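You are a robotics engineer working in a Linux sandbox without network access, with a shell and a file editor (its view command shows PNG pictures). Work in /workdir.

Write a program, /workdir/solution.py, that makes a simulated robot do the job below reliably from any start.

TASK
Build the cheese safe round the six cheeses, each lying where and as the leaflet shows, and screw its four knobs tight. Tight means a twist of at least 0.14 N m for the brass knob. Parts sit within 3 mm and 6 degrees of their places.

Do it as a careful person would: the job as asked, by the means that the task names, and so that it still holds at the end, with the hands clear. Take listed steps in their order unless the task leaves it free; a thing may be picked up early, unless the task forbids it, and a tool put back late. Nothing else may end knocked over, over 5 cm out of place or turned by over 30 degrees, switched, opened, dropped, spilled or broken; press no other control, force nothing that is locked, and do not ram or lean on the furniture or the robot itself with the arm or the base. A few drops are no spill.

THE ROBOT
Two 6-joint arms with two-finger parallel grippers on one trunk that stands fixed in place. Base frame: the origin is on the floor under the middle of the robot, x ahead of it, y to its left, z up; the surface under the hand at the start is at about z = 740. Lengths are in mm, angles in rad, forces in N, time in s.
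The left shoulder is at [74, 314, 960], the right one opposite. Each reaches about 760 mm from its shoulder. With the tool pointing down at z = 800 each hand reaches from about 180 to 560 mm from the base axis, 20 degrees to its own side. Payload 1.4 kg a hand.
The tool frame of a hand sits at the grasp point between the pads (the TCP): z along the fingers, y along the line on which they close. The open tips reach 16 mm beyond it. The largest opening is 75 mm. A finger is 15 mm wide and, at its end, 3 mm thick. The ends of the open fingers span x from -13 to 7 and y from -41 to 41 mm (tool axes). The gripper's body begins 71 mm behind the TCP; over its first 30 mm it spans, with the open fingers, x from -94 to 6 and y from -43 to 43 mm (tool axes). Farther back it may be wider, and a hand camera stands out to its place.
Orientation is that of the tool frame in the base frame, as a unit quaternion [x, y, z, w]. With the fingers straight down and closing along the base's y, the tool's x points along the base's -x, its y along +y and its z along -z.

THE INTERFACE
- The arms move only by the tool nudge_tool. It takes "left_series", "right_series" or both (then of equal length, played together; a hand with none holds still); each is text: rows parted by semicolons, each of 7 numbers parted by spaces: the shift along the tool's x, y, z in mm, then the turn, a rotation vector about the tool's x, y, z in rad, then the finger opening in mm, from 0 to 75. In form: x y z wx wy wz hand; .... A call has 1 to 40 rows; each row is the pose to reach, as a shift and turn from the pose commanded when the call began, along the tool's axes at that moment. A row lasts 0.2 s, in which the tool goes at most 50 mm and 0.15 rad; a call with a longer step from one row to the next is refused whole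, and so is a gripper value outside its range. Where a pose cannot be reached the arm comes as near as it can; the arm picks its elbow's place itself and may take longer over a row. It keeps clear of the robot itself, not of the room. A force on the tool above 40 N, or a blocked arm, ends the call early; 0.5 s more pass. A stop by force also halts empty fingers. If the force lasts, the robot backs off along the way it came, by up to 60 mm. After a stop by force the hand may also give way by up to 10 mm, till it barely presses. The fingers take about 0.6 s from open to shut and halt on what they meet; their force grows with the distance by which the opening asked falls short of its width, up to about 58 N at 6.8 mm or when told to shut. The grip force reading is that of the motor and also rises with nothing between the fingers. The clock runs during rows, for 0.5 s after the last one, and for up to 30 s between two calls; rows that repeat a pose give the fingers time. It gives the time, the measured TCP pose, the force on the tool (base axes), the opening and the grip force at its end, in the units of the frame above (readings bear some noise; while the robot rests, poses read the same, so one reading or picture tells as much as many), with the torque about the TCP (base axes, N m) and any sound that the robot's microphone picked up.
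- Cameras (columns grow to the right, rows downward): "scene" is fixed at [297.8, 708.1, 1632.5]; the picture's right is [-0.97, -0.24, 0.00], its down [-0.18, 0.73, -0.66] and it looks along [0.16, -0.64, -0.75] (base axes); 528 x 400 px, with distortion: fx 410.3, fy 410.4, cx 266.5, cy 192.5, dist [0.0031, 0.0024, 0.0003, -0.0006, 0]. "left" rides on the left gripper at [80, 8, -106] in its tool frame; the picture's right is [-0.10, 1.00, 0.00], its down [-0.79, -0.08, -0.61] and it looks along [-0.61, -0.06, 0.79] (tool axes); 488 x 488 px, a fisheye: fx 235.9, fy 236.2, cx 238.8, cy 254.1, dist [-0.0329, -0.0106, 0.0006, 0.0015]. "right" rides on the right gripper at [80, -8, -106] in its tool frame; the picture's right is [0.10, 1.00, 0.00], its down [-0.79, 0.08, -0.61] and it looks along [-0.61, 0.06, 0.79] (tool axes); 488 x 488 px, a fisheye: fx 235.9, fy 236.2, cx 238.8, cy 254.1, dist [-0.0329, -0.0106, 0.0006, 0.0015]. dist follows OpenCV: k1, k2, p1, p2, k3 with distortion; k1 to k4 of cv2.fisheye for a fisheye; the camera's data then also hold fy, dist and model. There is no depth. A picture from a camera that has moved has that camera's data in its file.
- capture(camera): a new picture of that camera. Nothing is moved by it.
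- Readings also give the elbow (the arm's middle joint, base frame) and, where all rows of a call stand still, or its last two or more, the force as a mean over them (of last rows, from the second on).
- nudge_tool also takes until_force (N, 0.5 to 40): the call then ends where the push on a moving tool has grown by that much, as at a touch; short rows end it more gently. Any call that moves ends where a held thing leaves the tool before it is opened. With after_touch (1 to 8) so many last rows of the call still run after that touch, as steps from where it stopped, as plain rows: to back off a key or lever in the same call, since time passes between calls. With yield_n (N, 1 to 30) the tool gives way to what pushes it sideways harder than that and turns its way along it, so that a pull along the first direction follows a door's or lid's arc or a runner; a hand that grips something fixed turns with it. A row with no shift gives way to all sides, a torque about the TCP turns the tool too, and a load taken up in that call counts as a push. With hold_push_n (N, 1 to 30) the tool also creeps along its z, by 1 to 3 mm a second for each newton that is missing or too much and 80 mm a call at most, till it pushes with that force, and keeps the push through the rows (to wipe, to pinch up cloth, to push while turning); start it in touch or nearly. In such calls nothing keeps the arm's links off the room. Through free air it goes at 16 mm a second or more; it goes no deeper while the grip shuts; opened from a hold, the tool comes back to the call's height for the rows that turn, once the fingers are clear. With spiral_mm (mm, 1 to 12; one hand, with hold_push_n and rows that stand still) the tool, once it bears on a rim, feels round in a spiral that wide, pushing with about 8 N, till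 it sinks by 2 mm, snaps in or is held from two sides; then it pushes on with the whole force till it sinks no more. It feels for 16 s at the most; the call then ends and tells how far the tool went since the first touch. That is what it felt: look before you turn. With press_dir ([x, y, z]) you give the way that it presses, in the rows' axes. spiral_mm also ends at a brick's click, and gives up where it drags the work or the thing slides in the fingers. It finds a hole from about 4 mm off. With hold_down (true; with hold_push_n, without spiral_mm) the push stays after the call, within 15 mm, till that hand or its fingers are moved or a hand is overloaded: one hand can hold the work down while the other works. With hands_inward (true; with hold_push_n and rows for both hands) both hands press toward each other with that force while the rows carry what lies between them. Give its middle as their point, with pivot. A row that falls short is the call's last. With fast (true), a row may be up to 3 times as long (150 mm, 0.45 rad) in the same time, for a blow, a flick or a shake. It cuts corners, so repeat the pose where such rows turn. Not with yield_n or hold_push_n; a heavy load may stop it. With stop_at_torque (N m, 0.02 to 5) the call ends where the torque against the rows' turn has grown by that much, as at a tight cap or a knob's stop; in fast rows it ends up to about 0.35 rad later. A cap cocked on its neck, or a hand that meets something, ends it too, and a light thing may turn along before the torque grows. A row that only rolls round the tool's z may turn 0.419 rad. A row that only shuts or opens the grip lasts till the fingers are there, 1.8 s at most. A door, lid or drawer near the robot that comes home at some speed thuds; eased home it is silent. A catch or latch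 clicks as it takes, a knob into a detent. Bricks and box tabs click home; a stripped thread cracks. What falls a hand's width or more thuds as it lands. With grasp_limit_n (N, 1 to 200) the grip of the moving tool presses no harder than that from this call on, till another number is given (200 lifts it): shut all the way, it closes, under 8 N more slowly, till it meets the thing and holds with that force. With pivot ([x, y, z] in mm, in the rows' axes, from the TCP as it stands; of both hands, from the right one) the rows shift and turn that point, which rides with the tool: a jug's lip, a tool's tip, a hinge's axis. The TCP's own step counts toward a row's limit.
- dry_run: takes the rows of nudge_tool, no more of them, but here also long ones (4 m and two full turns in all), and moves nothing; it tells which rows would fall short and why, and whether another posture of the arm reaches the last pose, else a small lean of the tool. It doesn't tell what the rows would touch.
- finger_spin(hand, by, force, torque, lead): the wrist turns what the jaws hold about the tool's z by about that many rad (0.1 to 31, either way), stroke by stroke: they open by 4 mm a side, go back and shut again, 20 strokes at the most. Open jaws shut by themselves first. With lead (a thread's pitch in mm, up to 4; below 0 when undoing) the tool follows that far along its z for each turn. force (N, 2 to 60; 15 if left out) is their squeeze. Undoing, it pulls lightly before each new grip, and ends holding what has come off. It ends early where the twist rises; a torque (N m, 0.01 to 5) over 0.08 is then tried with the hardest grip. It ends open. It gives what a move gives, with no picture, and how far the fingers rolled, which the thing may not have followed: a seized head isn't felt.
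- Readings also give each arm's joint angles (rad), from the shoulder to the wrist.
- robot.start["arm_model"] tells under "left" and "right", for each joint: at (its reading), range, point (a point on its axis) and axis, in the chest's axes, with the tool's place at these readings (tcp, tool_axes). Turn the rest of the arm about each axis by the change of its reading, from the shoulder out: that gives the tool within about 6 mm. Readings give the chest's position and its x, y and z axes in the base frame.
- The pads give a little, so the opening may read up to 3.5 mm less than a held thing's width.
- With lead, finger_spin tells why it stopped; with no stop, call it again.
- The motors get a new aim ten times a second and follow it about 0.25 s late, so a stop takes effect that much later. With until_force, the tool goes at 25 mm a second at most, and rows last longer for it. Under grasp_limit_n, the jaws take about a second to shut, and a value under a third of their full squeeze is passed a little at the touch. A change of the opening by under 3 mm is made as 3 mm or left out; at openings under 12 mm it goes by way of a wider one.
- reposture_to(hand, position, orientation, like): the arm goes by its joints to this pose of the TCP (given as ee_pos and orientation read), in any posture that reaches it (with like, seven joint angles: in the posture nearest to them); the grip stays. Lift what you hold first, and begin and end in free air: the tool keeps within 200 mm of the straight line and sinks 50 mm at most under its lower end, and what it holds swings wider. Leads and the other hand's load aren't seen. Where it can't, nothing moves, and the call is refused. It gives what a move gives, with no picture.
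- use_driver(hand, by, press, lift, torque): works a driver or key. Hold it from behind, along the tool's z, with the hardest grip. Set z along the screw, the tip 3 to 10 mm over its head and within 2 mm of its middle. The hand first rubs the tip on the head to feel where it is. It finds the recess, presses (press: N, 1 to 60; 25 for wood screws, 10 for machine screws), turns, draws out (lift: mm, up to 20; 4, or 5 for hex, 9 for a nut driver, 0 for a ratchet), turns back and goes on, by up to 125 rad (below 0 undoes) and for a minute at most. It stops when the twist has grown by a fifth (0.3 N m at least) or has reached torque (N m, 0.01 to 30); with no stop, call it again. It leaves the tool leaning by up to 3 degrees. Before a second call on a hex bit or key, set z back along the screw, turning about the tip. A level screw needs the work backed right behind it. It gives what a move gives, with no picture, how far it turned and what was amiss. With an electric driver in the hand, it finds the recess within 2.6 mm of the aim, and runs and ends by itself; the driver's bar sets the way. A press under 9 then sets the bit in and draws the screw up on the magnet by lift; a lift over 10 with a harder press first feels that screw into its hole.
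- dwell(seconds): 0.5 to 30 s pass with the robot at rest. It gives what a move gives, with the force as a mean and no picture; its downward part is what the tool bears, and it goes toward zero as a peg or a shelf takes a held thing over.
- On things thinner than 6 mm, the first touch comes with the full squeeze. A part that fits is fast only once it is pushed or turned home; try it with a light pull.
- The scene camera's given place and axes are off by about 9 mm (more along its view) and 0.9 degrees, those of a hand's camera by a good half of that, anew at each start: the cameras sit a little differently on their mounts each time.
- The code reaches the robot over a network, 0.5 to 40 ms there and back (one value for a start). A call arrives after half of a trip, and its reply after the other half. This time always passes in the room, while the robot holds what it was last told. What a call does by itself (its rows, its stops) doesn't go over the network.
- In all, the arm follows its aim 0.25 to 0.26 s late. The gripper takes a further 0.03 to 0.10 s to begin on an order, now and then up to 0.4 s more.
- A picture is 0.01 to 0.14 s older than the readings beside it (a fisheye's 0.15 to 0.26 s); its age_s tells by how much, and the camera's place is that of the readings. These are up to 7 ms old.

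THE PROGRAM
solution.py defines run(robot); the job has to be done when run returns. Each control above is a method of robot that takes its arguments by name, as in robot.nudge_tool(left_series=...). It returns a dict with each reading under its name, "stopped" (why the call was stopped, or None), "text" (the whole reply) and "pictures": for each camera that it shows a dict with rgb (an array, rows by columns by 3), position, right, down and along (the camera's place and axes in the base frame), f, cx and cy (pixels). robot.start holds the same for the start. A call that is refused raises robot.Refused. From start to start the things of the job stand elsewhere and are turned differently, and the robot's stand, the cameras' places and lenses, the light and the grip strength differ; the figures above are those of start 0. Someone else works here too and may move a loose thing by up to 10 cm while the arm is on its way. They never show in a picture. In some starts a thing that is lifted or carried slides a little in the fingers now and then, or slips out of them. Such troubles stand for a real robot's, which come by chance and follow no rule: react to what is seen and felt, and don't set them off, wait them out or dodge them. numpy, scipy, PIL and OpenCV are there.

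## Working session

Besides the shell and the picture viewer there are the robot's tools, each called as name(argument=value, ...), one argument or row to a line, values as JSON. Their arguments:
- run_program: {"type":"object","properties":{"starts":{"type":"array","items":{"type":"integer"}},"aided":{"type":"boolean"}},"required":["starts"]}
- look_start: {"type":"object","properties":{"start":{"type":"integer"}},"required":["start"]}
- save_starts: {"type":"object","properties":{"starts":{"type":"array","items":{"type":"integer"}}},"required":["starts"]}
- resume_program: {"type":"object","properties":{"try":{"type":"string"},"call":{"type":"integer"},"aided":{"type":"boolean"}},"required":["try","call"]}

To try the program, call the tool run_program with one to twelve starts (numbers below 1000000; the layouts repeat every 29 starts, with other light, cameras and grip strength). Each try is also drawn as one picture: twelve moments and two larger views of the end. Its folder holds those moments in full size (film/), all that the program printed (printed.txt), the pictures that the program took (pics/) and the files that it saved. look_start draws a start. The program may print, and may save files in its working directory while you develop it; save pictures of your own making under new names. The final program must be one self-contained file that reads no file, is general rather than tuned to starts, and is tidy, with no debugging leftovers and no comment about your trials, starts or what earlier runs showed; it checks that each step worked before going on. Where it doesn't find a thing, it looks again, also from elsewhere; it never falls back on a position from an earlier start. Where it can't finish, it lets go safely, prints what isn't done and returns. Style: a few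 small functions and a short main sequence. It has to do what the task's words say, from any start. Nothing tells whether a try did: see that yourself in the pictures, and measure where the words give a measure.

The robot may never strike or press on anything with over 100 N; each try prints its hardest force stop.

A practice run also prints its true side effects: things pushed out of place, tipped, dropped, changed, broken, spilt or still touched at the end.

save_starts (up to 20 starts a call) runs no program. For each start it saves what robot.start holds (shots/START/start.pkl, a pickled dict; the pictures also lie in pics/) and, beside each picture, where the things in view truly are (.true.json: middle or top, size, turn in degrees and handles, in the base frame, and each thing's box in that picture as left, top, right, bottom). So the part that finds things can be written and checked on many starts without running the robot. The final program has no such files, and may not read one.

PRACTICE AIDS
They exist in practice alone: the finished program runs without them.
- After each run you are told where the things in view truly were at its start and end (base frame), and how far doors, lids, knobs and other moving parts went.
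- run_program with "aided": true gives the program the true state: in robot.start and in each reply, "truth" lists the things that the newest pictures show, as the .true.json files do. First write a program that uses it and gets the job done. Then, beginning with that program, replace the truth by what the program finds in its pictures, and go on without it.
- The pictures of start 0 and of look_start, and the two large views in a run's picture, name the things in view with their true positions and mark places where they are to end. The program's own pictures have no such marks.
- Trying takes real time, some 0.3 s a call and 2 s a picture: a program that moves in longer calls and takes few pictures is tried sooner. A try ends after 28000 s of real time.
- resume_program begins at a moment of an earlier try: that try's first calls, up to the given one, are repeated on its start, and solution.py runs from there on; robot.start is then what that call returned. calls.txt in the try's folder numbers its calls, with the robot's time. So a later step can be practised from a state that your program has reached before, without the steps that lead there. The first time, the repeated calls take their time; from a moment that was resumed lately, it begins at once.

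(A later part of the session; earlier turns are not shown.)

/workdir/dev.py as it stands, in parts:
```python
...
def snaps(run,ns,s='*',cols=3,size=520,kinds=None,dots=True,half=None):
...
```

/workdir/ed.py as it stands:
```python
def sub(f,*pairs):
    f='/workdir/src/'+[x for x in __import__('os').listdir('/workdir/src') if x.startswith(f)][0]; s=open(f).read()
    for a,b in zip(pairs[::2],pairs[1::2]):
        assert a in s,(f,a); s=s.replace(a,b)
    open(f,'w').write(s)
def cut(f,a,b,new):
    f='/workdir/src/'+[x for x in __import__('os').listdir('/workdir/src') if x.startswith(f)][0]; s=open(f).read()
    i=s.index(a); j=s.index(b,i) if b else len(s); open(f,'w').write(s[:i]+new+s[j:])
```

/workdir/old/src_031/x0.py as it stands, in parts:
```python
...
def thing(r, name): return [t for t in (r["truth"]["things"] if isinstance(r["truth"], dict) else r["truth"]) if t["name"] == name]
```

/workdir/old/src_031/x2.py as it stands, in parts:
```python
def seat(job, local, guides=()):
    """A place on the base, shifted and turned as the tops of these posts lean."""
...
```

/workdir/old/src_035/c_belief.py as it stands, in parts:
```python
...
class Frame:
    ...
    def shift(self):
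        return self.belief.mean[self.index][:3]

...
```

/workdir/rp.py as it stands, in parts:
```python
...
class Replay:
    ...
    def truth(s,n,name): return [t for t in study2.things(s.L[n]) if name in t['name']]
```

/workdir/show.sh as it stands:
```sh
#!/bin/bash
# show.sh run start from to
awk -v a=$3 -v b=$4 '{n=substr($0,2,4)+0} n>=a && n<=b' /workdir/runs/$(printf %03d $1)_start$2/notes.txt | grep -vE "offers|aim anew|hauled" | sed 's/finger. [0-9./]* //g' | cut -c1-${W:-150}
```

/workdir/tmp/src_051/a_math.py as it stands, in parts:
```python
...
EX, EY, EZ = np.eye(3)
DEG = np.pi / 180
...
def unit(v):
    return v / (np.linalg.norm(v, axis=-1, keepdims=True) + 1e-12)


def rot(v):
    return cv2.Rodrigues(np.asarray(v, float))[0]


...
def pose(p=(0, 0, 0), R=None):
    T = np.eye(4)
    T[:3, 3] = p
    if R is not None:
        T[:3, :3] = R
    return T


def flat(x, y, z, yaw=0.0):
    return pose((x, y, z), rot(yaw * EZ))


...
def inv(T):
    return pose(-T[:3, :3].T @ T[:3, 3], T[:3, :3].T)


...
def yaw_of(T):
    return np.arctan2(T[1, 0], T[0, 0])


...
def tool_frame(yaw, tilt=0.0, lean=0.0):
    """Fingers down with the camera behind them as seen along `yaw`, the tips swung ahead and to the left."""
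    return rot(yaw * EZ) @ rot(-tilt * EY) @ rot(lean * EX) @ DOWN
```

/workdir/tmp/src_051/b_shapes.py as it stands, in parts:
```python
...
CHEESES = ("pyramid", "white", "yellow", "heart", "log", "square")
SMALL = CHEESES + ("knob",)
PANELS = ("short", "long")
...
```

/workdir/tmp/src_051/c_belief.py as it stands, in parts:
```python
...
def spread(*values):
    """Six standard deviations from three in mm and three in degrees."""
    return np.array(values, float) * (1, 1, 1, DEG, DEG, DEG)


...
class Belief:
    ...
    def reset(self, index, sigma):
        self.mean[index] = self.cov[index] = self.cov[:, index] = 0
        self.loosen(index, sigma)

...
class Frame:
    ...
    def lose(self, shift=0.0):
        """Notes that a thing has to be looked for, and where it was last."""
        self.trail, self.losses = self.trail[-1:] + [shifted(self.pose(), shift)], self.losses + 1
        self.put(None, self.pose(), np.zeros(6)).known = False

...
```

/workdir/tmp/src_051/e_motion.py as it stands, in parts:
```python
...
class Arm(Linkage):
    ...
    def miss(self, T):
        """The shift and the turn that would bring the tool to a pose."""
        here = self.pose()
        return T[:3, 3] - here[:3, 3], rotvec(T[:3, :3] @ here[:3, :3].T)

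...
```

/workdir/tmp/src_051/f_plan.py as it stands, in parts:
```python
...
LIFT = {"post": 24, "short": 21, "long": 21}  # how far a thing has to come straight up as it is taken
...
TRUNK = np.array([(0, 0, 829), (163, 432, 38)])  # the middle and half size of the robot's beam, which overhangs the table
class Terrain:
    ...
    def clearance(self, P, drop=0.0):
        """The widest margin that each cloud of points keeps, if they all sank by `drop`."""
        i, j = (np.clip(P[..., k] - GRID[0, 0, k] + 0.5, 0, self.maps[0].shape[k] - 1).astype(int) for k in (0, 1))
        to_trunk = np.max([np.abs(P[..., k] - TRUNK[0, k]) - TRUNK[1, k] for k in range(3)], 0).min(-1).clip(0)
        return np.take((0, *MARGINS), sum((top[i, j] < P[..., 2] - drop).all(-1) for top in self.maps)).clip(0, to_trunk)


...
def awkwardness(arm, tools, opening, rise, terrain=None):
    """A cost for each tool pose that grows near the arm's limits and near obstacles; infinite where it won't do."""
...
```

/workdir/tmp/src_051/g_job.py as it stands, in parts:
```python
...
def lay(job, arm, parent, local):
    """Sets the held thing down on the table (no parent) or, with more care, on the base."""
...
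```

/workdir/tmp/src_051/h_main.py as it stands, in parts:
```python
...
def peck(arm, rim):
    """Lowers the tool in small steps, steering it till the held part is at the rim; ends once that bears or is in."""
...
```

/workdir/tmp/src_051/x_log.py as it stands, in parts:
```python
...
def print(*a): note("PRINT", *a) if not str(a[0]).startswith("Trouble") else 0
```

```bash
cd /workdir && W=200 ./show.sh 51 139 770 925 | grep -v "step \[" | sed 's/base [0-9./]* //; s/\(pyramid\|white\|yellow\|shelf\|heart\|log\|square\) [0-9./]* //g' | grep -v "see left ....: post" | cut -c1-140 | head -90
```

```text
[ 772  1314]   see left 0.50: long 0.70/35 post 0.78/70 post 0.46/55 post 0.72/95 short 0.78/37 short 0.66/51  HIDDEN
[ 772  1314]   left at [ 0.1 -0.4 -0.  -0.4  0.  -0.2]
[ 772  1314] CHECKPOINT long772
[ 772  1314] PICK long 10.67 left tilt 59.88 w 8 [670.8 197.3] 0.28 -> [ 513.5 -149.7  764.6   -0.    -0.   -90.3] 0.26 60.03
[ 774  1319]   see left 0.76: long 0.79/104 panel rack 0.66/319  
[ 774  1319]   moved [ 2.2  0.2 -0.1  0.5 -0.2 -0.2]
[ 777  1323]   at grasp [-0.3  0.2  0.3 -0.1 -0.1  0. ] lag [ 1.13 -0.31 -2.26]
[ 778  1325]   grip 7.0 49.1 [ 0.42 -0.7  -1.34]
[ 781  1328]   see left 0.69: panel rack 0.70/298  
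[ 782  1328]   see left 0.74: long 0.76/117  
[ 782  1328]   in hand [-0.62 -0.33  1.65  0.08  1.98 -0.08] lag [ 0.56 -0.8   2.55] 7.0 48.0
[ 784  1333]   see left 0.66: long 0.68/97  
[ 784  1333]   over [ -2.5 -17.3 123.7  -0.8   0.    0.6]
[ 787  1337]   see left 0.64: long 0.65/112  
[ 790  1342]   try 0 0 [  1.1  -0.3 112.8   0.   -0.2  -0. ]
[ 795  1347]   see left 0.67: long 0.69/106  
[ 795  1347]    -> [  0.9   0.5 106.5   0.2  -0.4  -0. ] [ 1.61 -0.47  3.11]
[ 799  1353]   try 0 0 [  0.7  -0.9 113.   -0.2   0.1  -0. ]
[ 803  1356]   see left 0.66: long 0.68/108  
[ 803  1356]    -> [  0.7  -0.6 105.3  -0.    0.2  -0. ] [ 1.74 -0.47  1.7 ]
[ 805  1359]   see left 0.63: long 0.65/100  
[ 813  1373]   see left 0.50:  HIDDEN
[ 813  1373]   home [ 5.  -0.4  4.1 -0.1 -1.2 -0.1] [-0.04  2.25 -8.43]
[ 813  1373] trouble the long sticks on its way down
[ 817  1382]   see left 0.61: long 0.71/95 WIDE4 0.61 
[ 817  1382]   over [ -7.  -18.1 120.9  -0.5   1.3   0.2]
[ 820  1386]   see left 0.63: long 0.65/110  
[ 823  1391]   try 0 0 [  0.7  -0.4 114.1   0.1  -0.2  -0.1]
[ 828  1396]   see left 0.68: long 0.70/107  
[ 828  1396]    -> [  1.    0.5 104.9  -0.   -0.3  -0. ] [ 1.5  -0.71  3.32]
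[ 830  1398]   see left 0.65: long 0.67/100  
[ 838  1409]   see left 0.50:  HIDDEN
[ 838  1409]   home [ 5.1 -1.   3.8  0.2 -1.1 -0.5] [-0.09  2.47 -7.75]
[ 838  1409] trouble the long sticks on its way down
[ 840  1416] TROUBLE the long sticks on its way down
[ 841  1417] PUT DOWN long [636.  17. 740.   0.   0.   0.]
[ 843  1424]   see left 0.67: long 0.77/116 WIDE4 0.67 
[ 849  1433]   touch [601.48  17.66 853.17] [ 2.14 -1.57  2.91]
[ 850  1434]   touch [601.38  17.46 852.88] [ 2.24 -1.38  1.7 ]
[ 851  1435]   touch [601.49  17.06 852.36] [ 2.13 -0.98  0.72]
[ 852  1436]   touch [601.79  18.05 851.55] [ 1.83 -1.96  0.02]
[ 853  1437]   touch [601.69  18.07 848.38] [ 1.93 -1.98  1.7 ]
[ 854  1438]   touch [601.    17.88 847.09] [ 2.62 -1.79  1.48]
[ 855  1439]   touch [600.92  17.38 846.38] [ 2.7  -1.3   0.69]
[ 856  1441]   touch [601.21  17.88 844.8 ] [ 2.41 -1.8   0.78]
[ 857  1442]   touch [601.22  17.39 843.69] [ 2.4  -1.3   0.39]
[ 858  1443]   touch [601.33  16.89 842.49] [ 2.3  -0.81  0.09]
[ 859  1444]   touch [602.02  16.99 841.28] [ 1.6 -0.9 -0.2]
[ 860  1445]   touch [602.33  16.78 841.16] [ 1.29 -0.69 -1.58]
[ 861  1446]   touch [602.43  16.58 840.75] [ 1.19 -0.5  -2.68]
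[ 862  1448]   touch [602.94  16.38 840.34] [ 0.68 -0.29 -3.77]
[ 863  1449]   touch [603.66  15.96 839.61] [-0.04  0.12 -4.53]
[ 864  1450]   touch [604.35  16.45 839.1 ] [-0.73 -0.36 -5.52]
[ 864  1450]   down [ 5.  -1.5  0.2 -0.5 -1.2  0.1] lag [-0.73 -0.36 -5.52]
[ 867  1452]   see left 0.73: long 0.74/150  
[ 867  1452]   left at [-3.8  0.7  0.1 -0.   0.2 -0.1]
[ 870  1462]   see right 0.66:  
[ 870  1462]   see right 0.66:  
[ 870  1462]   see right 0.68:  
[ 870  1462]   see right 0.73:  
[ 870  1462]   see right 0.73:  
[ 870  1462]   see right 0.57: post 0.59/101  
[ 870  1462]   see right 0.56: post 0.57/119  
[ 870  1462]   see right 0.72: post 0.73/131  
[ 870  1462]   see right 0.71: post 0.73/131  
[ 870  1462]   see right 0.69: short 0.73/52  
[ 870  1462]   see right 0.79: long 0.80/151  
[ 870  1462]   see right 0.71: short 0.73/82  
[ 872  1466]   see right 0.79:  
[ 872  1466]   see right 0.66:  
[ 872  1466]   see right 0.60:  
[ 872  1466]   see right 0.59:  
[ 872  1466]   see right 0.69:  
[ 872  1466]   see right 0.56: post 0.57/107  
[ 872  1466]   see right 0.68: post 0.70/136  
[ 872  1466]   see right 0.51: post 0.53/134  
[ 872  1466]   see right 0.45: post 0.46/117  
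[ 872  1466]   see right 0.64: short 0.68/50  
[ 872  1466]   see right 0.63: long 0.64/162  
[ 872  1466]   see right 0.73: short 0.76/108  
[ 872  1466]   inspected shelf [   0.5    0.  -179.6] 0.71 0.66
[ 872  1466]   inspected heart [-53.    0.5   0.7] 1.78 0.68
[ 872  1466]   inspected log [0.  2.  0.3] 1.96 0.73
[ 872  1466]   inspected square [ 51.5  -0.1 -88.8] 1.35 0.73
[ 872  1466]   inspected post [ 99.3 -74.9  90.3] 0.93 0.57
[ 872  1466]   inspected post [-100.7  -74.6   -1.2] 0.79 0.68
[ 872  1466]   inspected post [-100.4   75.9  -89.9] 0.96 0.72
[ 872  1466]   inspected post [  99.9   75.9 -179.9] 0.89 0.71
[ 872  1466]   inspected short [100.1   3.  -89.8] 3.02 0.69
[ 872  1466]   inspected long [   2.8   75.1 -180. ] 2.75 0.79
```

```bash
cd /workdir && export OMP_NUM_THREADS=1 && cat rp.py | head -60; W=160 ./show.sh 51 132 630 692 | grep -v "  see" | cut -c1-120
```

```text
"""Replay helpers: pictures and readings of a run"""
from dev import *
import study2
class Replay:
    def __init__(s,run,start,name):
        s.job=ck(run,name,start); s.L={r['n']:r for r in log(run,start)}; s.P={r['n']:(last,f) for r,last,f in study2.pictures(run,start)}
    def at(s,n):
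        while 'left_width' not in s.L[n]: n-=1
        for a in s.job.arms: a.read(s.L[n])
    def pic(s,n):
        last,f=s.P[n]; arm=s.job.left if 'left' in os.path.basename(f) else s.job.right
        s.at(n); return take(arm,study2.load(f),last[arm.hand+'_width'])
    def truth(s,n,name): return [t for t in study2.things(s.L[n]) if name in t['name']]
[ 630  1072]   left at [ 0.  -0.7 -0.1 -0.4  0.  -0. ]
[ 635  1088]   inspected long [-1.6 75.3  0.4] 1.64 0.72
[ 635  1088]   inspected long [ -0.8 -74.9  -0.1] 0.86 0.77
[ 635  1088] CHECKPOINT roof635
[ 635  1088] PICK roof 1.35 right tilt 19.95 w 23.0 [ 534.  -386.2] 0.15 -> [ 414.6   -1.1  874.5   -0.3    0.  -173.1] 
[ 637  1096]   moved [-0.7 -0.2 -0.   0.1 -0.1 -0.1]
[ 639  1099]   at grasp [-0.1  0.1 -0.4 -0.2 -0.2 -0.1] lag [-0.41  0.81 -0.07]
[ 640  1100]   grip 23.4 42.9 [-0.72  0.41 -0.07]
[ 643  1103]   in hand [-0.29  0.01 -0.34 -0.24 -0.04  0.06] lag [2.55 0.14 4.7 ] 23.4 42.7
[ 645  1109]   over [59.5 58.6 35.8  0.5 -0.6 -0.2]
[ 651  1116]   try 0 0 [ 0.2  0.5 24.2  0.1 -0.1 -0.2]
[ 652  1117]      step [-0.08 -0.18  1.64] [2.67 2.6  3.43]
[ 653  1118]      step [0.43 0.61 0.32] [2.21 1.92 2.75]
[ 654  1120]      step [-1.24  0.89 -1.43] [3.62 1.27 2.5 ]
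[ 655  1121]      step [-1.52  0.98 -2.87] [3.89 1.18 1.94]
[ 656  1122]      step [-2.01  1.78 -4.08] [4.38 0.38 1.15]
[ 657  1123]      step [-2.78  2.37 -5.62] [ 5.16 -0.21  0.69]
[ 658  1123]    -> [ 2.7 -4.2 17.4 -0.5 -2.1 -0.2] [ 5.16 -0.21  0.69]
[ 660  1125]   home [ 2.2 -7.7 12.4 -2.6 -3.7 -1.5] [ 2.78 -6.68 -7.87]
[ 660  1125] trouble the roof sticks on its way down
[ 664  1131]   over [59.1 61.5 33.   1.3  1.   0.6]
[ 670  1139]   try 0 0 [-0.2 -0.1 24.6  0.1  0.1  0.1]
[ 671  1140]      step [-0.57 -0.41  0.89] [2.94 2.93 4.47]
[ 672  1141]      step [-0.07 -0.12  0.61] [2.78 2.88 2.76]
[ 673  1142]      step [-0.43 -0.44 -1.61] [3.18 3.26 2.97]
[ 674  1144]      step [-0.4  -0.36 -3.29] [3.16 3.18 2.65]
[ 675  1145]      step [-0.37 -0.39 -5.18] [3.14 3.19 2.54]
[ 676  1145]    -> [ 0.1  0.  17.2  0.1  0.2  0. ] [3.14 3.19 2.54]
[ 681  1150]   home [ 1.  -0.1  1.1  0.1  0.1  0.1] [ 1.4   1.13 -2.86]
[ 684  1153]   left at [ 1.   0.4  0.3 -0.   0.   0.1]
[ 684  1153] CHECKPOINT knob684
[ 684  1153] PICK knob 2.4 right tilt 30.02 w 22.0 [ 300.3 -298.4] 0.03 -> [522.9 -63.6 890.1   0.2   0.2  96.9] 0.34 29
[ 686  1160]   moved [ 2.  -1.5  0.1  0.1  0.1 -0.4]
[ 690  1165]   at grasp [ 0.6  0.8  0.1 -0.1  0.   0.1] lag [-1.01  0.29  0.43]
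[ 691  1166]   grip 20.8 37.6 [-0.33  0.19  1.06]
```

```bash
cd /workdir && export OMP_NUM_THREADS=1 && python - <<'E'
from rp import *
R=Replay(51,139,'long772')
for n in (813,838): print([(t['name'],t.get('middle'),t.get('turn')) for t in R.truth(n,'long')])
snaps(51,[805,813,838],139,cols=3,size=480,kinds=['short','post'])
import shutil; shutil.copy('tmp/m.png','tmp/m1.png')
snaps(51,[31,38,43,50,62,78],133,cols=3,size=480)
a,b=cv2.imread('tmp/m1.png'),cv2.imread('tmp/m.png'); cv2.imwrite('tmp/m.png',np.vstack([a,b]))
E
grep -h "home \[" runs/051*/notes.txt | wc -l; grep -h -A40 "PICK roof" runs/05[01]*/notes.txt runs/048*/notes.txt | grep -e "   -> \[" | awk '{print}' | cut -c13-60 | sort -k3 | awk 'NR%1==0' | grep -E " 1[4-9]\.[0-9]? " | head -40 | tr '\n' ';' | sed 's/  */ /g'
```

```text
[('long gauze panel', None, None), ('long gauze panel', None, None)]
[('long gauze panel', None, None), ('long gauze panel', None, None)]
158
 -> [-0. -0.4 15.8 0.1 0.1 0.1] [2.7 3.8; -> [-0.5 0.2 15.1 0.1 0.1 -0.1] [5.75 3.6; -> [-0.8 0.9 15.1 -0.1 0. 0.2] [3.51 2.6; -> [-2.1 1. 16.8 0.3 0.3 -0.2] [4.17 2.9; -> [-0.5 1.1 16.6 0.1 0. 0.3] [3.89 2.0; -> [-2.3 1.2 17.2 3.5 1.3 1.2] [4.37 3.8; -> [-0.9 -0.3 17.3 -0.1 -0.2 0.3] [4.05 2.4; -> [-0.7 -0.6 16.9 -0.5 0. -0.1] [4.59 0.6; -> [-0.7 -0.6 17.1 0.1 0.2 -0. ] [5.68 2. ; -> [ 0. -0.3 16.1 0.3 0.2 0.3] [3.55 1.9; -> [ 0. -0.6 16. 0.2 -0.1 0.1] [3.13 0.6; -> [ 0.1 0. 17.2 0.1 0.2 0. ] [3.14 3.1; -> [ 0.1 0.6 16.6 0. -0.3 -0. ] [2.81 1.8; -> [ 0.1 0.7 16.9 0. 0.2 -0.1] [2.63 2.4; -> [ 0.2 0. 16.4 0.1 -0. 0. ] [0.31 1.1; -> [ 0.2 0.2 17.1 -0.1 0.2 -0.1] [2.04 2.2; -> [ 0.5 0. 17.3 -0.2 0. 0.2] [3.84 1.8; -> [ 0.5 0.8 15.7 -0.1 -0.1 -0.1] [3.12 2.8; -> [ 0.6 0.3 14.8 -0.2 0.1 0.1] [1.03 2.0; -> [ 0.6 0.4 15.5 0. -0.1 0.1] [6.04 4.3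; -> [ 0.6 -0.4 17.7 0.1 -0.1 -0. ] [2.48 3.2; -> [ 1.1 0.8 15.6 -0.1 0.1 -0.2] [3.96 2.6; -> [ 1.4 0.7 16.5 0. 0.2 0.2] [4.81 1.1; -> [ 2.7 -4.2 17.4 -0.5 -2.1 -0.2] [ 5.16 -0;
```

View /workdir/tmp/m.png

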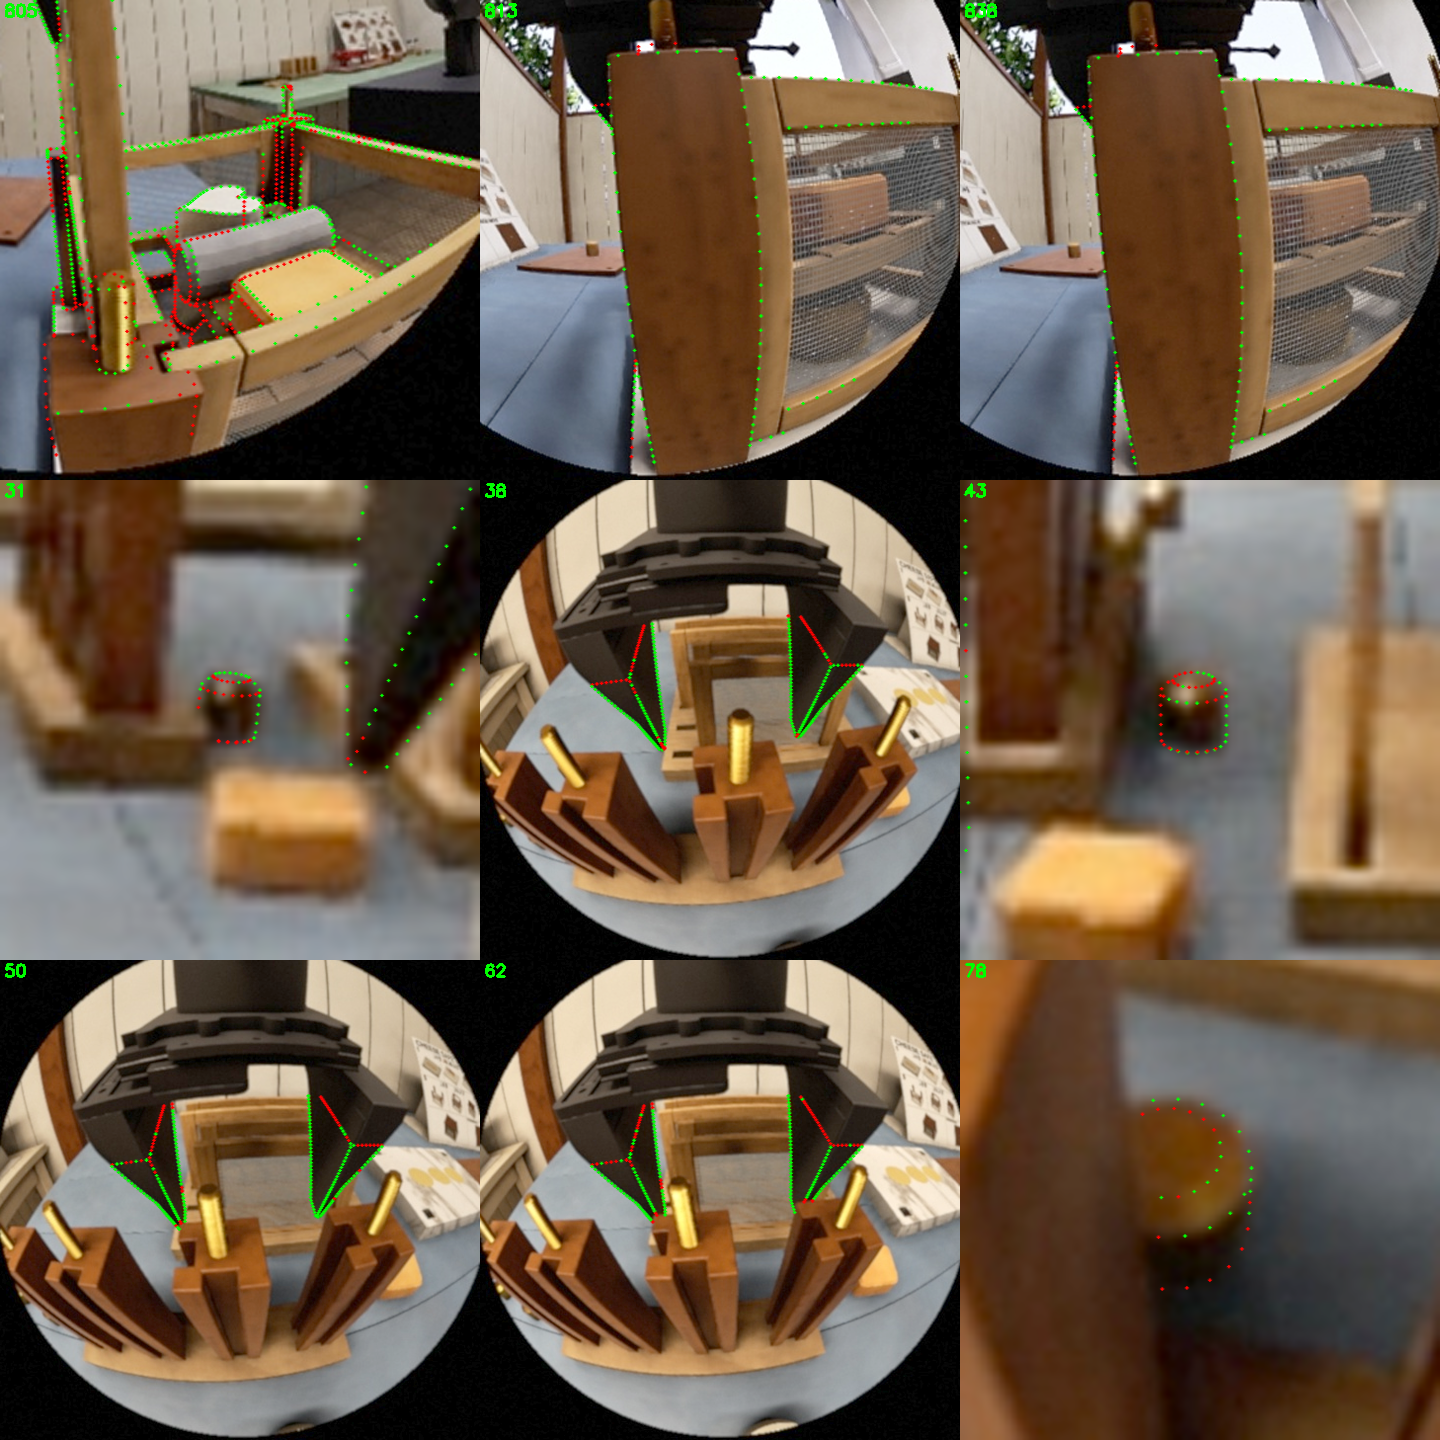

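```bash
cd /workdir && export OMP_NUM_THREADS=1 && python - <<'E'
from ed import sub
sub('g', '''loose = thing.parent if "rack" in str(getattr(thing.parent, "kind", "")) else thing''',
 '''loose = thing.parent if thing.kind in LIFT and isinstance(thing.parent, Frame) else thing''')
sub('g', '''            local = flat(*T[:2, 3], seat[2, 3], yaw_of(T)) @ pose(R=rot(lean * EX))
''', '''            spot = seat if parent is job.base and thing.kind in PANELS else T  # the posts hide a panel's ends
            local = flat(*spot[:2, 3], seat[2, 3], yaw_of(T)) @ pose(R=rot(lean * EX))
''')
sub('g', '''    tools = np.array([pose(spot, tool_frame(yaw * DEG, tilt * DEG)) @ pose((-24, 0, -far))
                      for yaw in range(0, 360, 20) for tilt in range(-15, 46, 15)])
    terrain, eyes = job.terrain(), tools[:, :3] @ (80, 0, -106, 1)
    slant = np.abs(np.linalg.norm(unit(eyes - spot)[:, :2], axis=1) - 0.5) + (eyes[:, 0] < TRUNK[1, 0] + 10)
    blind = np.exp(-terrain.clearance(np.linspace(eyes, spot + 15 * EZ, 40, axis=1)[:, :33]) / 8)
    costs = {arm: awkwardness(arm, tools, 75, 0, terrain) + 2 * slant + 3 * (blind + bool(arm.held)) for arm in job.arms}
''', '''    tools = np.array([pose(spot, tool_frame(yaw * DEG, tilt * DEG)) @ pose((-24, 0, -far - more))
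                      for yaw in range(0, 360, 20) for tilt in range(-15, 46, 15) for more in (0, 60)])
    terrain, eyes = job.terrain(), tools[:, :3] @ (80, 0, -106, 1)
    slant = np.abs(np.linalg.norm(unit(eyes - spot)[:, :2], axis=1) - 0.5) + (eyes[:, 0] < TRUNK[1, 0] + 10)
    blind = np.exp(-terrain.clearance(np.linspace(eyes, spot + 15 * EZ, 40, axis=1)[:, :34]) / 8)
    poor = 2 * slant + 5 * blind + np.resize((0, 2.5), len(tools))
    costs = {arm: awkwardness(arm, tools, 75, 0, terrain) + poor + 3 * bool(arm.held) for arm in job.arms}
''')
sub('g', '''    if np.any(np.abs(job.belief.mean[thing.index]) > spread(4, 4, 4, 4, 4, 4)):
''', '''    if has_slid(thing):
''')
sub('g', '''def check_hold(job, arm, parent, local):''', '''def has_slid(thing):
    return np.any(np.abs(thing.belief.mean[thing.index]) > spread(4, 4, 4, 4, 4, 4))


def check_hold(job, arm, parent, local):''')
sub('g', '''def lay(job, arm, parent, local):''', '''def lay(job, arm, parent, local, look=True):''')
sub('g', '''if parent else 30))
    check_hold(job, arm, parent, local)
''', '''if parent else 30))
    if look:
        check_hold(job, arm, parent, local)
''')
sub('g', '''    thing, hold = arm.held, inv(arm.held.local())
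    axes''', '''    thing = arm.held
    rolled = thing.kind == "knob" or thing.kind in SMALL and has_slid(thing)
    if rolled:  # pictures then tell poorly how it lies between the fingers
        job.belief.reset(thing.index, np.zeros(6))
    hold = inv(thing.local())
    axes''')
sub('g', '''            return lay(job, arm, None, stops[some[total.argmin()]])
''', '''            lay(job, arm, None, stops[some[total.argmin()]], look=not rolled)
            return thing.lose() if rolled and thing.known else None
''')
sub('h', '''    """Lowers the tool in small steps, steering it till the held part is at the rim; ends once that bears or is in."""''',
'''    """Lowers the tool in small steps, steering it till the held part is at the rim; tells whether that bears it."""''')
sub('h', '''        sunk = arm.miss(rim)[0][2]
''', '''        *aside, sunk = arm.miss(rim)[0]
''')
sub('h', '''        if sunk > 4.6 or arm.lag()[2] < -4.5 and sunk < shift[2] + 0.8:
            return
        if arm.held.kind in PANELS and np.linalg.norm(arm.lag() - free) > 5:
            return
''', '''        halted = arm.lag()[2] < -4.5 and sunk < shift[2] + 0.8
        skids = np.hypot(*aside) > 2.7 and (arm.lag() - free)[2] < -2.5
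        if sunk > 4.6 or halted or skids or arm.held.kind in PANELS and np.linalg.norm(arm.lag() - free) > 5:
            break
    return sunk < 2.5 and (halted or skids)
''')
sub('h', '''        peck(arm, rim)
        lag = arm.lag()
''', '''        bears = peck(arm, rim)
''')
sub('h', '''@ thing.pose()), lag)
        goal''', '''@ thing.pose()), arm.lag())
        goal''')
sub('h', '''thing.kind == "knob" and lag[2] < -4.5:''', '''thing.kind == "knob" and bears:''')
sub('h', '''    return aside < 8 and (turn < 3 * DEG or thing.kind not in PANELS)''',
 '''    return aside < (4 if thing.kind == "roof" else 8) and (turn < 3 * DEG or thing.kind in ("post", "knob"))''')
sub('h', '''    if (thing.pose() - goal)[2, 3] > 3 or not in_line''', '''    if (thing.pose() - goal)[2, 3] > (7 if thing.kind in PANELS else 3) or not in_line''')
sub('h', '''[t for t in open_to_view if t in job.unchecked or t.kind in CHEESES and kind != "roof"]''',
 '''[t for t in open_to_view if t in job.unchecked or t.kind in (LIFT if kind == "roof" else CHEESES)]''')
E
grep -n "^LIFT\|^DROP\|^FORCE\|^SMALL\|^UPRIGHT" src/*.py; grep -n "def clearance" -A16 src/f_plan.py; grep -h -A60 "PICK roof" runs/05[01]*/notes.txt runs/048*/notes.txt | grep -m40 "home \[" | cut -c13-60 | tr '\n' ';' | sed 's/  */ /g' | cut -c1-1500
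```

```text
src/b_shapes.py:196:SMALL = CHEESES + ("knob",)
src/f_plan.py:5:LIFT = {"post": 24, "short": 21, "long": 21}  # how far a thing has to come straight up as it is taken
src/f_plan.py:6:DROP = {"post": 30, "short": 120, "long": 120, "shelf": 50, "roof": 32, "knob": 22}  # and to go down to its place
src/f_plan.py:7:FORCE = {"post": 40, "short": 25, "long": 25, "shelf": 30, "roof": 45, "knob": 42, **dict.fromkeys(CHEESES, 3.5)}
src/f_plan.py:9:UPRIGHT = 8 * DEG
162:    def clearance(self, P, drop=0.0):
163-        """The widest margin that each cloud of points keeps, if they all sank by `drop`."""
164-        i, j = (np.clip(P[..., k] - GRID[0, 0, k] + 0.5, 0, self.maps[0].shape[k] - 1).astype(int) for k in (0, 1))
165-        to_trunk = np.max([np.abs(P[..., k] - TRUNK[0, k]) - TRUNK[1, k] for k in range(3)], 0).min(-1).clip(0)
166-        return np.take((0, *MARGINS), sum((top[i, j] < P[..., 2] - drop).all(-1) for top in self.maps)).clip(0, to_trunk)
167-
168-
169-def hand_cloud(opening):
170-    """Points on the hand for one or many openings."""
171-    clouds = [SHAPES[kind].cloud for kind in ("finger+", "finger-", "palm")]
172-    side = np.repeat([0.5, -0.5, 0], [len(c) for c in clouds])
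173-    return np.vstack(clouds) + np.multiply.outer(opening, side)[..., None] * EY
174-
175-
176-HAND_SAG = np.clip(0.06 * np.linalg.norm(hand_cloud(0) - 16 * EZ, axis=1), 0.5, 8)
177-
178-
 home [-0.1 0.7 0.8 0.1 -0.1 0.1] [ 1.29 ; home [-1.1 1.6 0.1 -0.2 0.1 -0.6] [ 0.13 -; home [ 2.2 -1.4 12.8 5.7 1.8 -0.5] [-7.01 -; home [ 1.5 -0.7 1.1 0.2 -0.2 -0. ] [-0.93 ; home [ 0.5 0.3 0.8 0.1 -0.1 -0.1] [ 0.3 ; home [ 1.2 -0.5 0.2 0.3 0.3 -0.1] [ 0.02 ; home [-0.9 0.5 1.3 0.2 0. 0. ] [ 0.64 ; home [ 1.5 1. -0.3 0.1 0.2 -0.1] [-1.92 -; home [ 1.3 1. 0.9 0.1 -0.1 0.2] [ 1.62 ; home [ 0.1 -0.1 0.2 0. -0.1 0.1] [ 0.48 -; home [ 2.2 -7.7 12.4 -2.6 -3.7 -1.5] [ 2.78 -; home [ 1. -0.1 1.1 0.1 0.1 0.1] [ 1.4 ; home [0.1 1.5 0.3 0.1 0.1 0.1] [ 1.77 0.13 -; home [ 2.6 -0.5 -1.2 -0.5 0. -0.2] [-0.51 ; home [ 0.5 0.8 1. 0.1 -0. -0.1] [ 0.93 -; home [ 0.8 0.7 0.2 -0.5 0.3 0.2] [ 0.91 -; home [-0.1 -0.9 1.3 -0.1 -0.3 -0. ] [-0.7 -; home [-0.3 0.3 -0. -0.3 -0.3 -0.1] [-0.56 -; home [ 0.1 -0.1 -0.4 0.4 -0. 0.5] [ 0.7 -; home [ 1.9 -1.9 -0.5 0.2 0.2 -0.3] [ 0.21 ; home [ 1.1 -1.7 1.2 -0.2 0. -0.1] [ 1.83 ; home [ 0.1 2. 0.5 0.4 -0.1 -0.4] [ 2.88 ; home [ 0.2 0.7 0.5 0.2 -0.3 -0. ] [ 0.37 ; home [ 0.4 1.1 0.3 0.4 0. -0.3] [-1.53 -; home [ 0.6 1.8 -0.1 0.4 -0.1 0.3] [ 2. ; home [-1.6 1.3 -1.1 -0.1 0.2 -0.4] [-1.26 -; home [-0.8 0.5 1.4 0.1 -0.1 -0.1] [ 0.77 ; home [ 0. 0.5 1.4 0.1 -0.1 -0.2] [ 0.09 ; home [ 3.4 2.2 0.3 -0.4 0.5 0.1] [-2.11 -; home [-0.5 0.7 0.8 0.2 0.1 0.3] [ 0.78 ; home [ 0.6 1.4 -0.4 -0.7 -0.2 0.2] [ 0.08 -; home [-0.6 -0.4 1. 0.3 0.2 0.1] [-0.72 ; home [ 0.5 0.4 0.2 -0.7 0.4 0.3] [-0.55 -; home [-1. 1.2 0.7 0.3 0.1 -0.1] [ 1.73 ; home [ 1. -0.7 0.8 -0. 0. 0.1] [ 1.28 
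```

```bash
cd /workdir && sed -i 's/aside < (4 if thing.kind == "roof" else 8)/aside < (4.8 if thing.kind == "roof" else 8)/' src/h_main.py; wc notes.txt; sed -n 1,160p src/f_plan.py; ls src old | tr '\n' ' '
```

```text
0 0 0 notes.txt


# ---------------------------------------------------------------- grasps

LIFT = {"post": 24, "short": 21, "long": 21}  # how far a thing has to come straight up as it is taken
DROP = {"post": 30, "short": 120, "long": 120, "shelf": 50, "roof": 32, "knob": 22}  # and to go down to its place
FORCE = {"post": 40, "short": 25, "long": 25, "shelf": 30, "roof": 45, "knob": 42, **dict.fromkeys(CHEESES, 3.5)}
FINGER_GAP = 5.0
UPRIGHT = 8 * DEG


class Grasps(namedtuple("Grasps", "kind pick held width cost")):
    """One or many ways to hold a thing: tool poses in its frame, as it is taken and once it is lifted."""

    def only(self, index):
        return Grasps(self.kind, *(column[index] for column in self[1:]))

    def taking(self, arm, T, terrain=None):
        """What it costs to take the thing by each grasp, from one pose or from many."""
        tools = T[..., None, :, :] @ self.pick
        cost = self.cost + awkwardness(arm, tools, self.width + 2 * FINGER_GAP, LIFT.get(self.kind, 10), terrain)
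        if terrain and self.kind in PANELS:  # no neighbour may come between the fingers as well
            tips = 16 * EZ + np.multiply.outer(self.width, np.linspace(-0.6 * EY, 0.6 * EY, 7))
            cost[terrain.clearance(placed(tips, tools), -10) < 4] = np.inf
        return cost

    def leaving(self, arm, goals, terrain=None, rise=None):
        return awkwardness(arm, goals @ self.held, self.width + 6, rise or DROP.get(self.kind, 35), terrain)


def pinch(point, yaw, tilt, lean=0.0):
    """The tool pose that puts the pads' ends round a point."""
    return pose(point, tool_frame(yaw * DEG, tilt * DEG, lean * DEG)) @ pose(-10 * EZ)


def side_grasps(height, sides, skew_cost=0, tilts=(-30, -25, *range(-20, 41, 10), 45, 50, 55, 60)):
    """Grasps across upright sides, each given as (yaw, width, x, y). A skewed grasp turns the thing as it shuts."""
    skews = (0, -20, 20) if skew_cost else (0,)
    for (yaw, width, x, y), half_turn, tilt, skew in itertools.product(sides, (0, 180), tilts, skews):
        point = (x, y, max(height, 4.2 + 6 * np.cos(tilt * DEG) + 6.5 * abs(np.sin(tilt * DEG)), 20 * (tilt == 55)))
        yield (pinch(point, yaw + half_turn + skew, tilt), pinch(point, yaw + half_turn, tilt),
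               width * (1 + abs(skew) / 75), ((tilt - 15) / 30) ** 2 + skew_cost * bool(skew) + 10 * (tilt == 55))


def round_grasps(height, width):
    return side_grasps(height, [(yaw, width, 0, 0) for yaw in range(0, 180, 15)])


def log_grasps():
    for yaw, tilt, lean, y in itertools.product((90, 270), range(-20, 51, 10), range(-24, 25, 12), (0, -11, 11)):
        tool = pose((0, y, 13.2), rot(lean * DEG * EY)) @ pinch((0, 0, 1.8 + abs(lean) / 5), yaw, tilt)
        yield tool, tool, 32, ((tilt - 15) / 30) ** 2 + (lean / 10) ** 2 + abs(y) / 20


def panel_grasps():
    """Pinches on the top bar. They lean no more than a panel can in the rack without jamming."""
    for yaw, tilt, lean, x in itertools.product((0, 180), range(-20, 61, 10), (0, -2.5, 2.5), (0, -25, 25)):
        point = (x, 0, PANEL_HEIGHT - 12)
        yield (pose(point, rot(lean * DEG * EX)) @ pinch((0, 0, 0), yaw, tilt), pinch(point, yaw, tilt), 8,
               ((tilt - 15) / 30) ** 2 + abs(lean) / 4 + abs(x) / 12)


def base_grasps(depth=8):
    """Pinches on the base's walls, with the corner of one fingertip wedged in a socket."""
    for (x, y), yaw, tilt in itertools.product(CORNERS, range(0, 360, 90), range(15, 51, 5)):
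        out = np.sign((x, y)) * 14.25 * ((1, 0) if yaw % 180 else (0, 1))
        corner = flat(x + out[0], y + out[1], BASE_TOP - depth, yaw * DEG) @ pose(depth * (np.tan(min(tilt, 45) * DEG) - 1) * EX)
        tool = corner @ pose(R=tool_frame(0, tilt * DEG)) @ pose((-6, 0, -16))
        yield tool, tool, 11.5, ((tilt - 35) / 12) ** 2


def rack_grasps():
    """Pinches on the wall of the panel rack, with one finger in an outer slot; a short panel leaves its ends free."""
    for x, side, yaw, tilt, lean in itertools.product((-78, -40, 0, 40, 78), (-1, 1), (0, 180), (10, 25, 42, 52), range(-30, 31, 6)):
        tips = pose((x, side * (70.5 - abs(lean) / 12), RACK_TOP - 5), rot(lean * DEG * EX))
        tool = tips @ pinch((0, 0, 0), yaw, tilt) @ pose(-6 * EZ)
        yield tool, tool, 14, (lean / 12) ** 2 + (x / 50) ** 2 + 3 * (tilt > 45)


GRASPS = {kind: Grasps(kind, *map(np.array, zip(*grasps))) for kind, grasps in {
    "white": round_grasps(13, 46), "yellow": round_grasps(11, 46), "knob": round_grasps(11, 22),
    "roof": round_grasps(21, 23), "log": log_grasps(), "short": panel_grasps(), "long": panel_grasps(),
    "square": side_grasps(10, [(0, 46, 0, 0), (90, 46, 0, 0)], skew_cost=5),
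    "pyramid": side_grasps(9, [(0, 46, 0, 0), (90, 46, 0, 0)], skew_cost=5),
    "heart": side_grasps(10, [(90, 50, 0, 8)], skew_cost=13),
    "shelf": side_grasps(SHELF_TOP - 8, [(0, 49, 0, 0)]),
    "post": side_grasps(POST_HEIGHT - 28, [(0, 26, 0, 0), (90, 26, 0, 0)]),
    "base": base_grasps(), "panel rack": rack_grasps()}.items()}


def across(height, width, count=2, axis=EZ):
    return [((0, 0, height), rot(k * np.pi / count * axis) @ EX, width) for k in range(count)]


def edge_grasps(half):
    """Pinches on any edge of a fallen panel. If they lean, one finger only reaches under the edge, to raise it."""
    edges = [(pose((x, 0, PANEL_HEIGHT)), tilt) for x in np.linspace(12 - half, half - 12, 7) for tilt in range(-20, 61, 20)]
    edges += [(pose((-half, 0, z), rot(-90 * DEG * EY)), tilt) for z in (54, 75, 96) for tilt in (-50, -35, -20, -8)]
    leans = [(0, 12)] + [(side * lean * DEG, depth) for side in (1, -1) for lean in (15, 28, 40, 50) for depth in (12, 7)]
    for (edge, tilt), (lean, depth), turn in itertools.product(edges, leans, HALF_TURNS):
        side, opening = np.sign(lean), 4 + (11 + (depth + 7) * abs(np.sin(lean))) / np.cos(lean)
        held, hinge = edge @ pinch(-12 * EZ, 0, tilt), edge @ pose(-4 * side * EY, rot(-lean * EX))
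        tool = hinge @ pinch((0, side * (opening / 2 - 3.5), -depth), 0, tilt) if lean else held
        cost = (tilt / 40) ** 2 + abs(edge[0, 3]) / 30 + 5 * abs(lean) + 12 - depth
        yield turn @ tool, held, max(opening - 2 * FINGER_GAP, 8), cost


HALF_TURNS = [pose(54 * EZ, rot(np.pi * axis)) @ pose(-54 * EZ) for axis in np.eye(4, 3)]  # leave a panel as it was
EDGE_GRASPS = {kind: Grasps(kind, *map(np.array, zip(*edge_grasps(SHAPES[kind].high[0])))) for kind in PANELS}
PINCHES = {  # where a fallen thing can be pinched: a point, the line on which the fingers close, and the width
    "knob": across(12, 22, 12), "white": across(17, 46, 12), "yellow": across(13, 46, 12), "square": across(12, 46),
    "pyramid": across(9, 46), "log": across(13, 32, 15, EY), "roof": across(24, 23, 12),
    "heart": [((0, 8, 12), EX, 50), ((5, 3, 12), unit(EY + EX), 44), ((-5, 3, 12), unit(EY - EX), 44)],
    "post": across(55, 26) + across(75, 26) + across(95, 26), "shelf": [((0, 0, SHELF_TOP - 8), EY, 49)]}


def rescue_grasps(thing):
    """Grasps from above on a thing that has fallen."""
    up, shape = thing.pose()[2, :3], thing.shape
    for (point, line, width), flip, tilt in itertools.product(PINCHES[thing.kind], (1, -1), range(-35, 56, 5)):
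        y, z = flip * line, unit(line * (line @ up) - up)
        tool = pose(point, np.column_stack([np.cross(y, z), y, z]) @ rot(-tilt * DEG * EY)) @ pose(-10 * EZ)
        free = SHAPES["palm"].distance(apply(inv(tool), shape.cloud)).min() > 5
        if free and abs(line @ up) < 0.92:
            lever = np.linalg.norm(point - shape.middle)
            yield tool, tool, width, ((tilt - 10) / 40) ** 2 + 6 * (line @ up) ** 2 + lever / 40


def grasps_for(thing):
    if thing.parent and thing.kind in PANELS:  # one that tips in its slot is met by upright fingers
        grasps, bar = GRASPS[thing.kind], pose((PANEL_HEIGHT - 12) * EZ)
        return grasps._replace(pick=bar @ pose(R=rot(-thing.pose()[2, 1] * EX)) @ inv(bar) @ grasps.pick)
    if thing.parent or thing.tilt() < UPRIGHT:
        return GRASPS[thing.kind]
    if thing.kind in PANELS:
        grasps, up = EDGE_GRASPS[thing.kind], thing.pose()[2, :3]
        pointing = grasps.pick[:, :3, 2]
        scoops = (abs(up[1]) > 0.6 * np.abs(pointing[:, 1])) & (pointing[:, 1] * up[1] < 0)
        return grasps.only((pointing @ up < -0.15) & ((grasps.width == 8) | scoops))
    rows = list(rescue_grasps(thing))
    if not rows:
        raise Hopeless("the %s lies so that it can't be taken" % thing.kind)
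    return Grasps(thing.kind, *map(np.array, zip(*rows)))


# ---------------------------------------------------------------- room to move

MARGINS = (1, 2, 4, 7, 12, 20)
TRUNK = np.array([(0, 0, 829), (163, 432, 38)])  # the middle and half size of the robot's beam, which overhangs the table


class Terrain:
    """Height maps, a cell to the mm, of all that stands in the room; each is widened by one of the margins."""

    def __init__(self, fixed, bodies):
        top = fixed.copy()
        solids = [apply(T, s.rings.reshape(-1, 3)) for shape, T in bodies for s in shape.solids if len(s.rings) > 1]
        for P in sorted(solids, key=lambda P: P[:, 2].max()):
            cv2.fillConvexPoly(top, cv2.convexHull(np.int32(P[:, 1::-1] - GRID[0, 0, ::-1] + 0.5)), P[:, 2].max())
        self.maps = [cv2.dilate(top, cv2.getStructuringElement(cv2.MORPH_ELLIPSE, (2 * m + 1,) * 2)) for m in MARGINS]
old: src_031 src_035 src_036 src_042 x  src: a_math.py b_shapes.py c_belief.py d_find.py e_motion.py f_plan.py g_job.py h_main.py x2.py x3.py x4.py x5.py x_log.py 
```

```bash
cd /workdir && cat src/x4.py src/x5.py; ls old/x; grep -n "def panel" -A14 src/b_shapes.py; ls runs | sed 's/_start.*//' | uniq -c | tr '\n' ' ' | sed 's/  */ /g'
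```

```text
def experiment(robot, job):
    job = Job(robot); arm = job.left
    sweep(job.left, parking(job.left)); sweep(job.right, parking(job.right))
    sweep(arm, pose((300, 400, 900), tool_frame(0, -0.3)))
    for x in (170, 178):
      for tilt in (-10, -20, -25, -30, -40):
        res = []
        for yaw in (-30, -15, 0, 15, 30, 45, 60):
            T = pinch((x, 302, 752), yaw, tilt); way = [above(T, 100), above(T, 60), above(T, 30), T]
            rows = np.round([(*D[:3, 3], *rotvec(D[:3, :3]), 32) for D in inv(arm.aim) @ way], 5)
            r = robot.dry_run(left_series="; ".join(" ".join("%.5f" % v for v in row) for row in rows))["text"]
            P = apply(T, hand_cloud(32))
            note(x, tilt, yaw, "cyl", np.hypot(P[:, 0] - 65, P[:, 1] - 300).min().round(), "reach", arm.reach(T), r.replace("\n", " ")[:200])
def true_of(kind):
    T = Spy.robot.last.get("truth") or []
    T = T["things"] if isinstance(T, dict) else T
    return [(np.round(t["centre"]), t["foot_top_z"], t["yaw"]) for t in T if kind in t["name"]]
def experiment(robot, job):
    job = Job(robot); survey(job); checkpoint(job, "survey")
    job.site = flat(400, 0, TABLE, yaw_of(job.base.pose())); job.rack_home = job.rack.pose()
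    rng = np.random.default_rng(int(abs(job.base.pose()[1, 3]) * 100))
    def drop(job):
        things = sorted([t for t in job.all(*PANELS) if t.parent is job.rack], key=lambda t: t.pose()[0, 3])
        thing = things[0]
        if turn_rack(job, thing): recover(job)
        goals = np.array([flat(rng.uniform(330, 480), rng.uniform(-50, 120), 890, rng.uniform(0, 6.3)) for _ in range(40)])
        move = plan_move(job, thing, goals, 1.0 * np.arange(40), 10)
        arm = pick(job, move, thing); path = route(arm, holding(arm, move.goal), job.terrain())
        k = int(rng.uniform(6, 22)); arm.follow(path[:k])
        arm.opening = arm.width + 12; arm.follow(path[k - 1:k + 3]); arm.grip(20); note("EXP DROP", thing.kind, k, brief(thing.pose())); draw_back(job, arm)
        checkpoint(job, "drop#")
        return thing
    for n in range(4):
        try:
            thing = persist(job, drop)
            try: search(job, thing)
            finally: job.left.look(); note("EXP TRUE", true_of(thing.kind), thing.middle().round())
            checkpoint(job, "found#")
            persist(job, lambda job: 0); note("EXP OK")
        except (Hopeless, Trouble) as trouble:
            note("EXP NOT DONE", trouble); checkpoint(job, "failed#")
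            if job.missing() or any(arm.held for arm in job.arms): return
            for t in job.fallen(): t.kind = "stuck"
            for arm in job.arms: draw_back(job, arm)
    stand_clear(job)
SPOTS = SPOTS[5:6]
cam0.py
e1.py
k.py
x0.py
x1.py
x2_panels.py
x3.py
x4.py
118:def panel_shape(half, bar=13, stile=14):
119-    return Shape([prism("pine", rect(stile / 2, 4, s * (half - stile / 2)), 0, PANEL_HEIGHT) for s in (-1, 1)]
120-                 + [prism("pine", rect(half - stile, 4), z, z + bar) for z in (0, PANEL_HEIGHT - bar)]
121-                 + [prism("vague", rect(half - stile, 0.3), bar, PANEL_HEIGHT - bar)], 5, least=4)
122-
123-
124-def shelf_shape(under=SHELF_TOP - 11.6):
125-    return Shape([prism("pine", rect(85, 6.75, 0, y), under, SHELF_TOP) for y in np.linspace(-53.25, 53.25, 4)]
126-                 + [prism("pine", rect(4.75, 60, x), under, SHELF_TOP) for x in (-80.25, 80.25)]
127-                 + [prism("pine", rect(5, 5, *corner), 0, under) for corner in rect(80, 55)], 5)
128-
129-
130-def roof_shape():
131-    return Shape([prism("teak", rect(116, 91), 0, ROOF_THICK),
132-                  Solid("pine", (ROOF_THICK, disc(11.8)), (34.4, disc(11.8)), (37, disc(9.2)))]
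 1 002 1 004 1 005 1 006 1 007 1 008 1 009 1 010 4 011 3 012 1 013 1 014 6 015 1 016 6 017 1 018 1 019 4 020 1 021 1 022 1 023 3 024 1 025 1 026 1 027 1 028 1 029 1 030 1 031 1 032 6 033 6 034 6 035 6 036 1 037 3 038 2 039 2 040 3 041 6 042 10 043 12 044 1 045 1 046 2 047 12 048 12 049 12 050 12 051 
```

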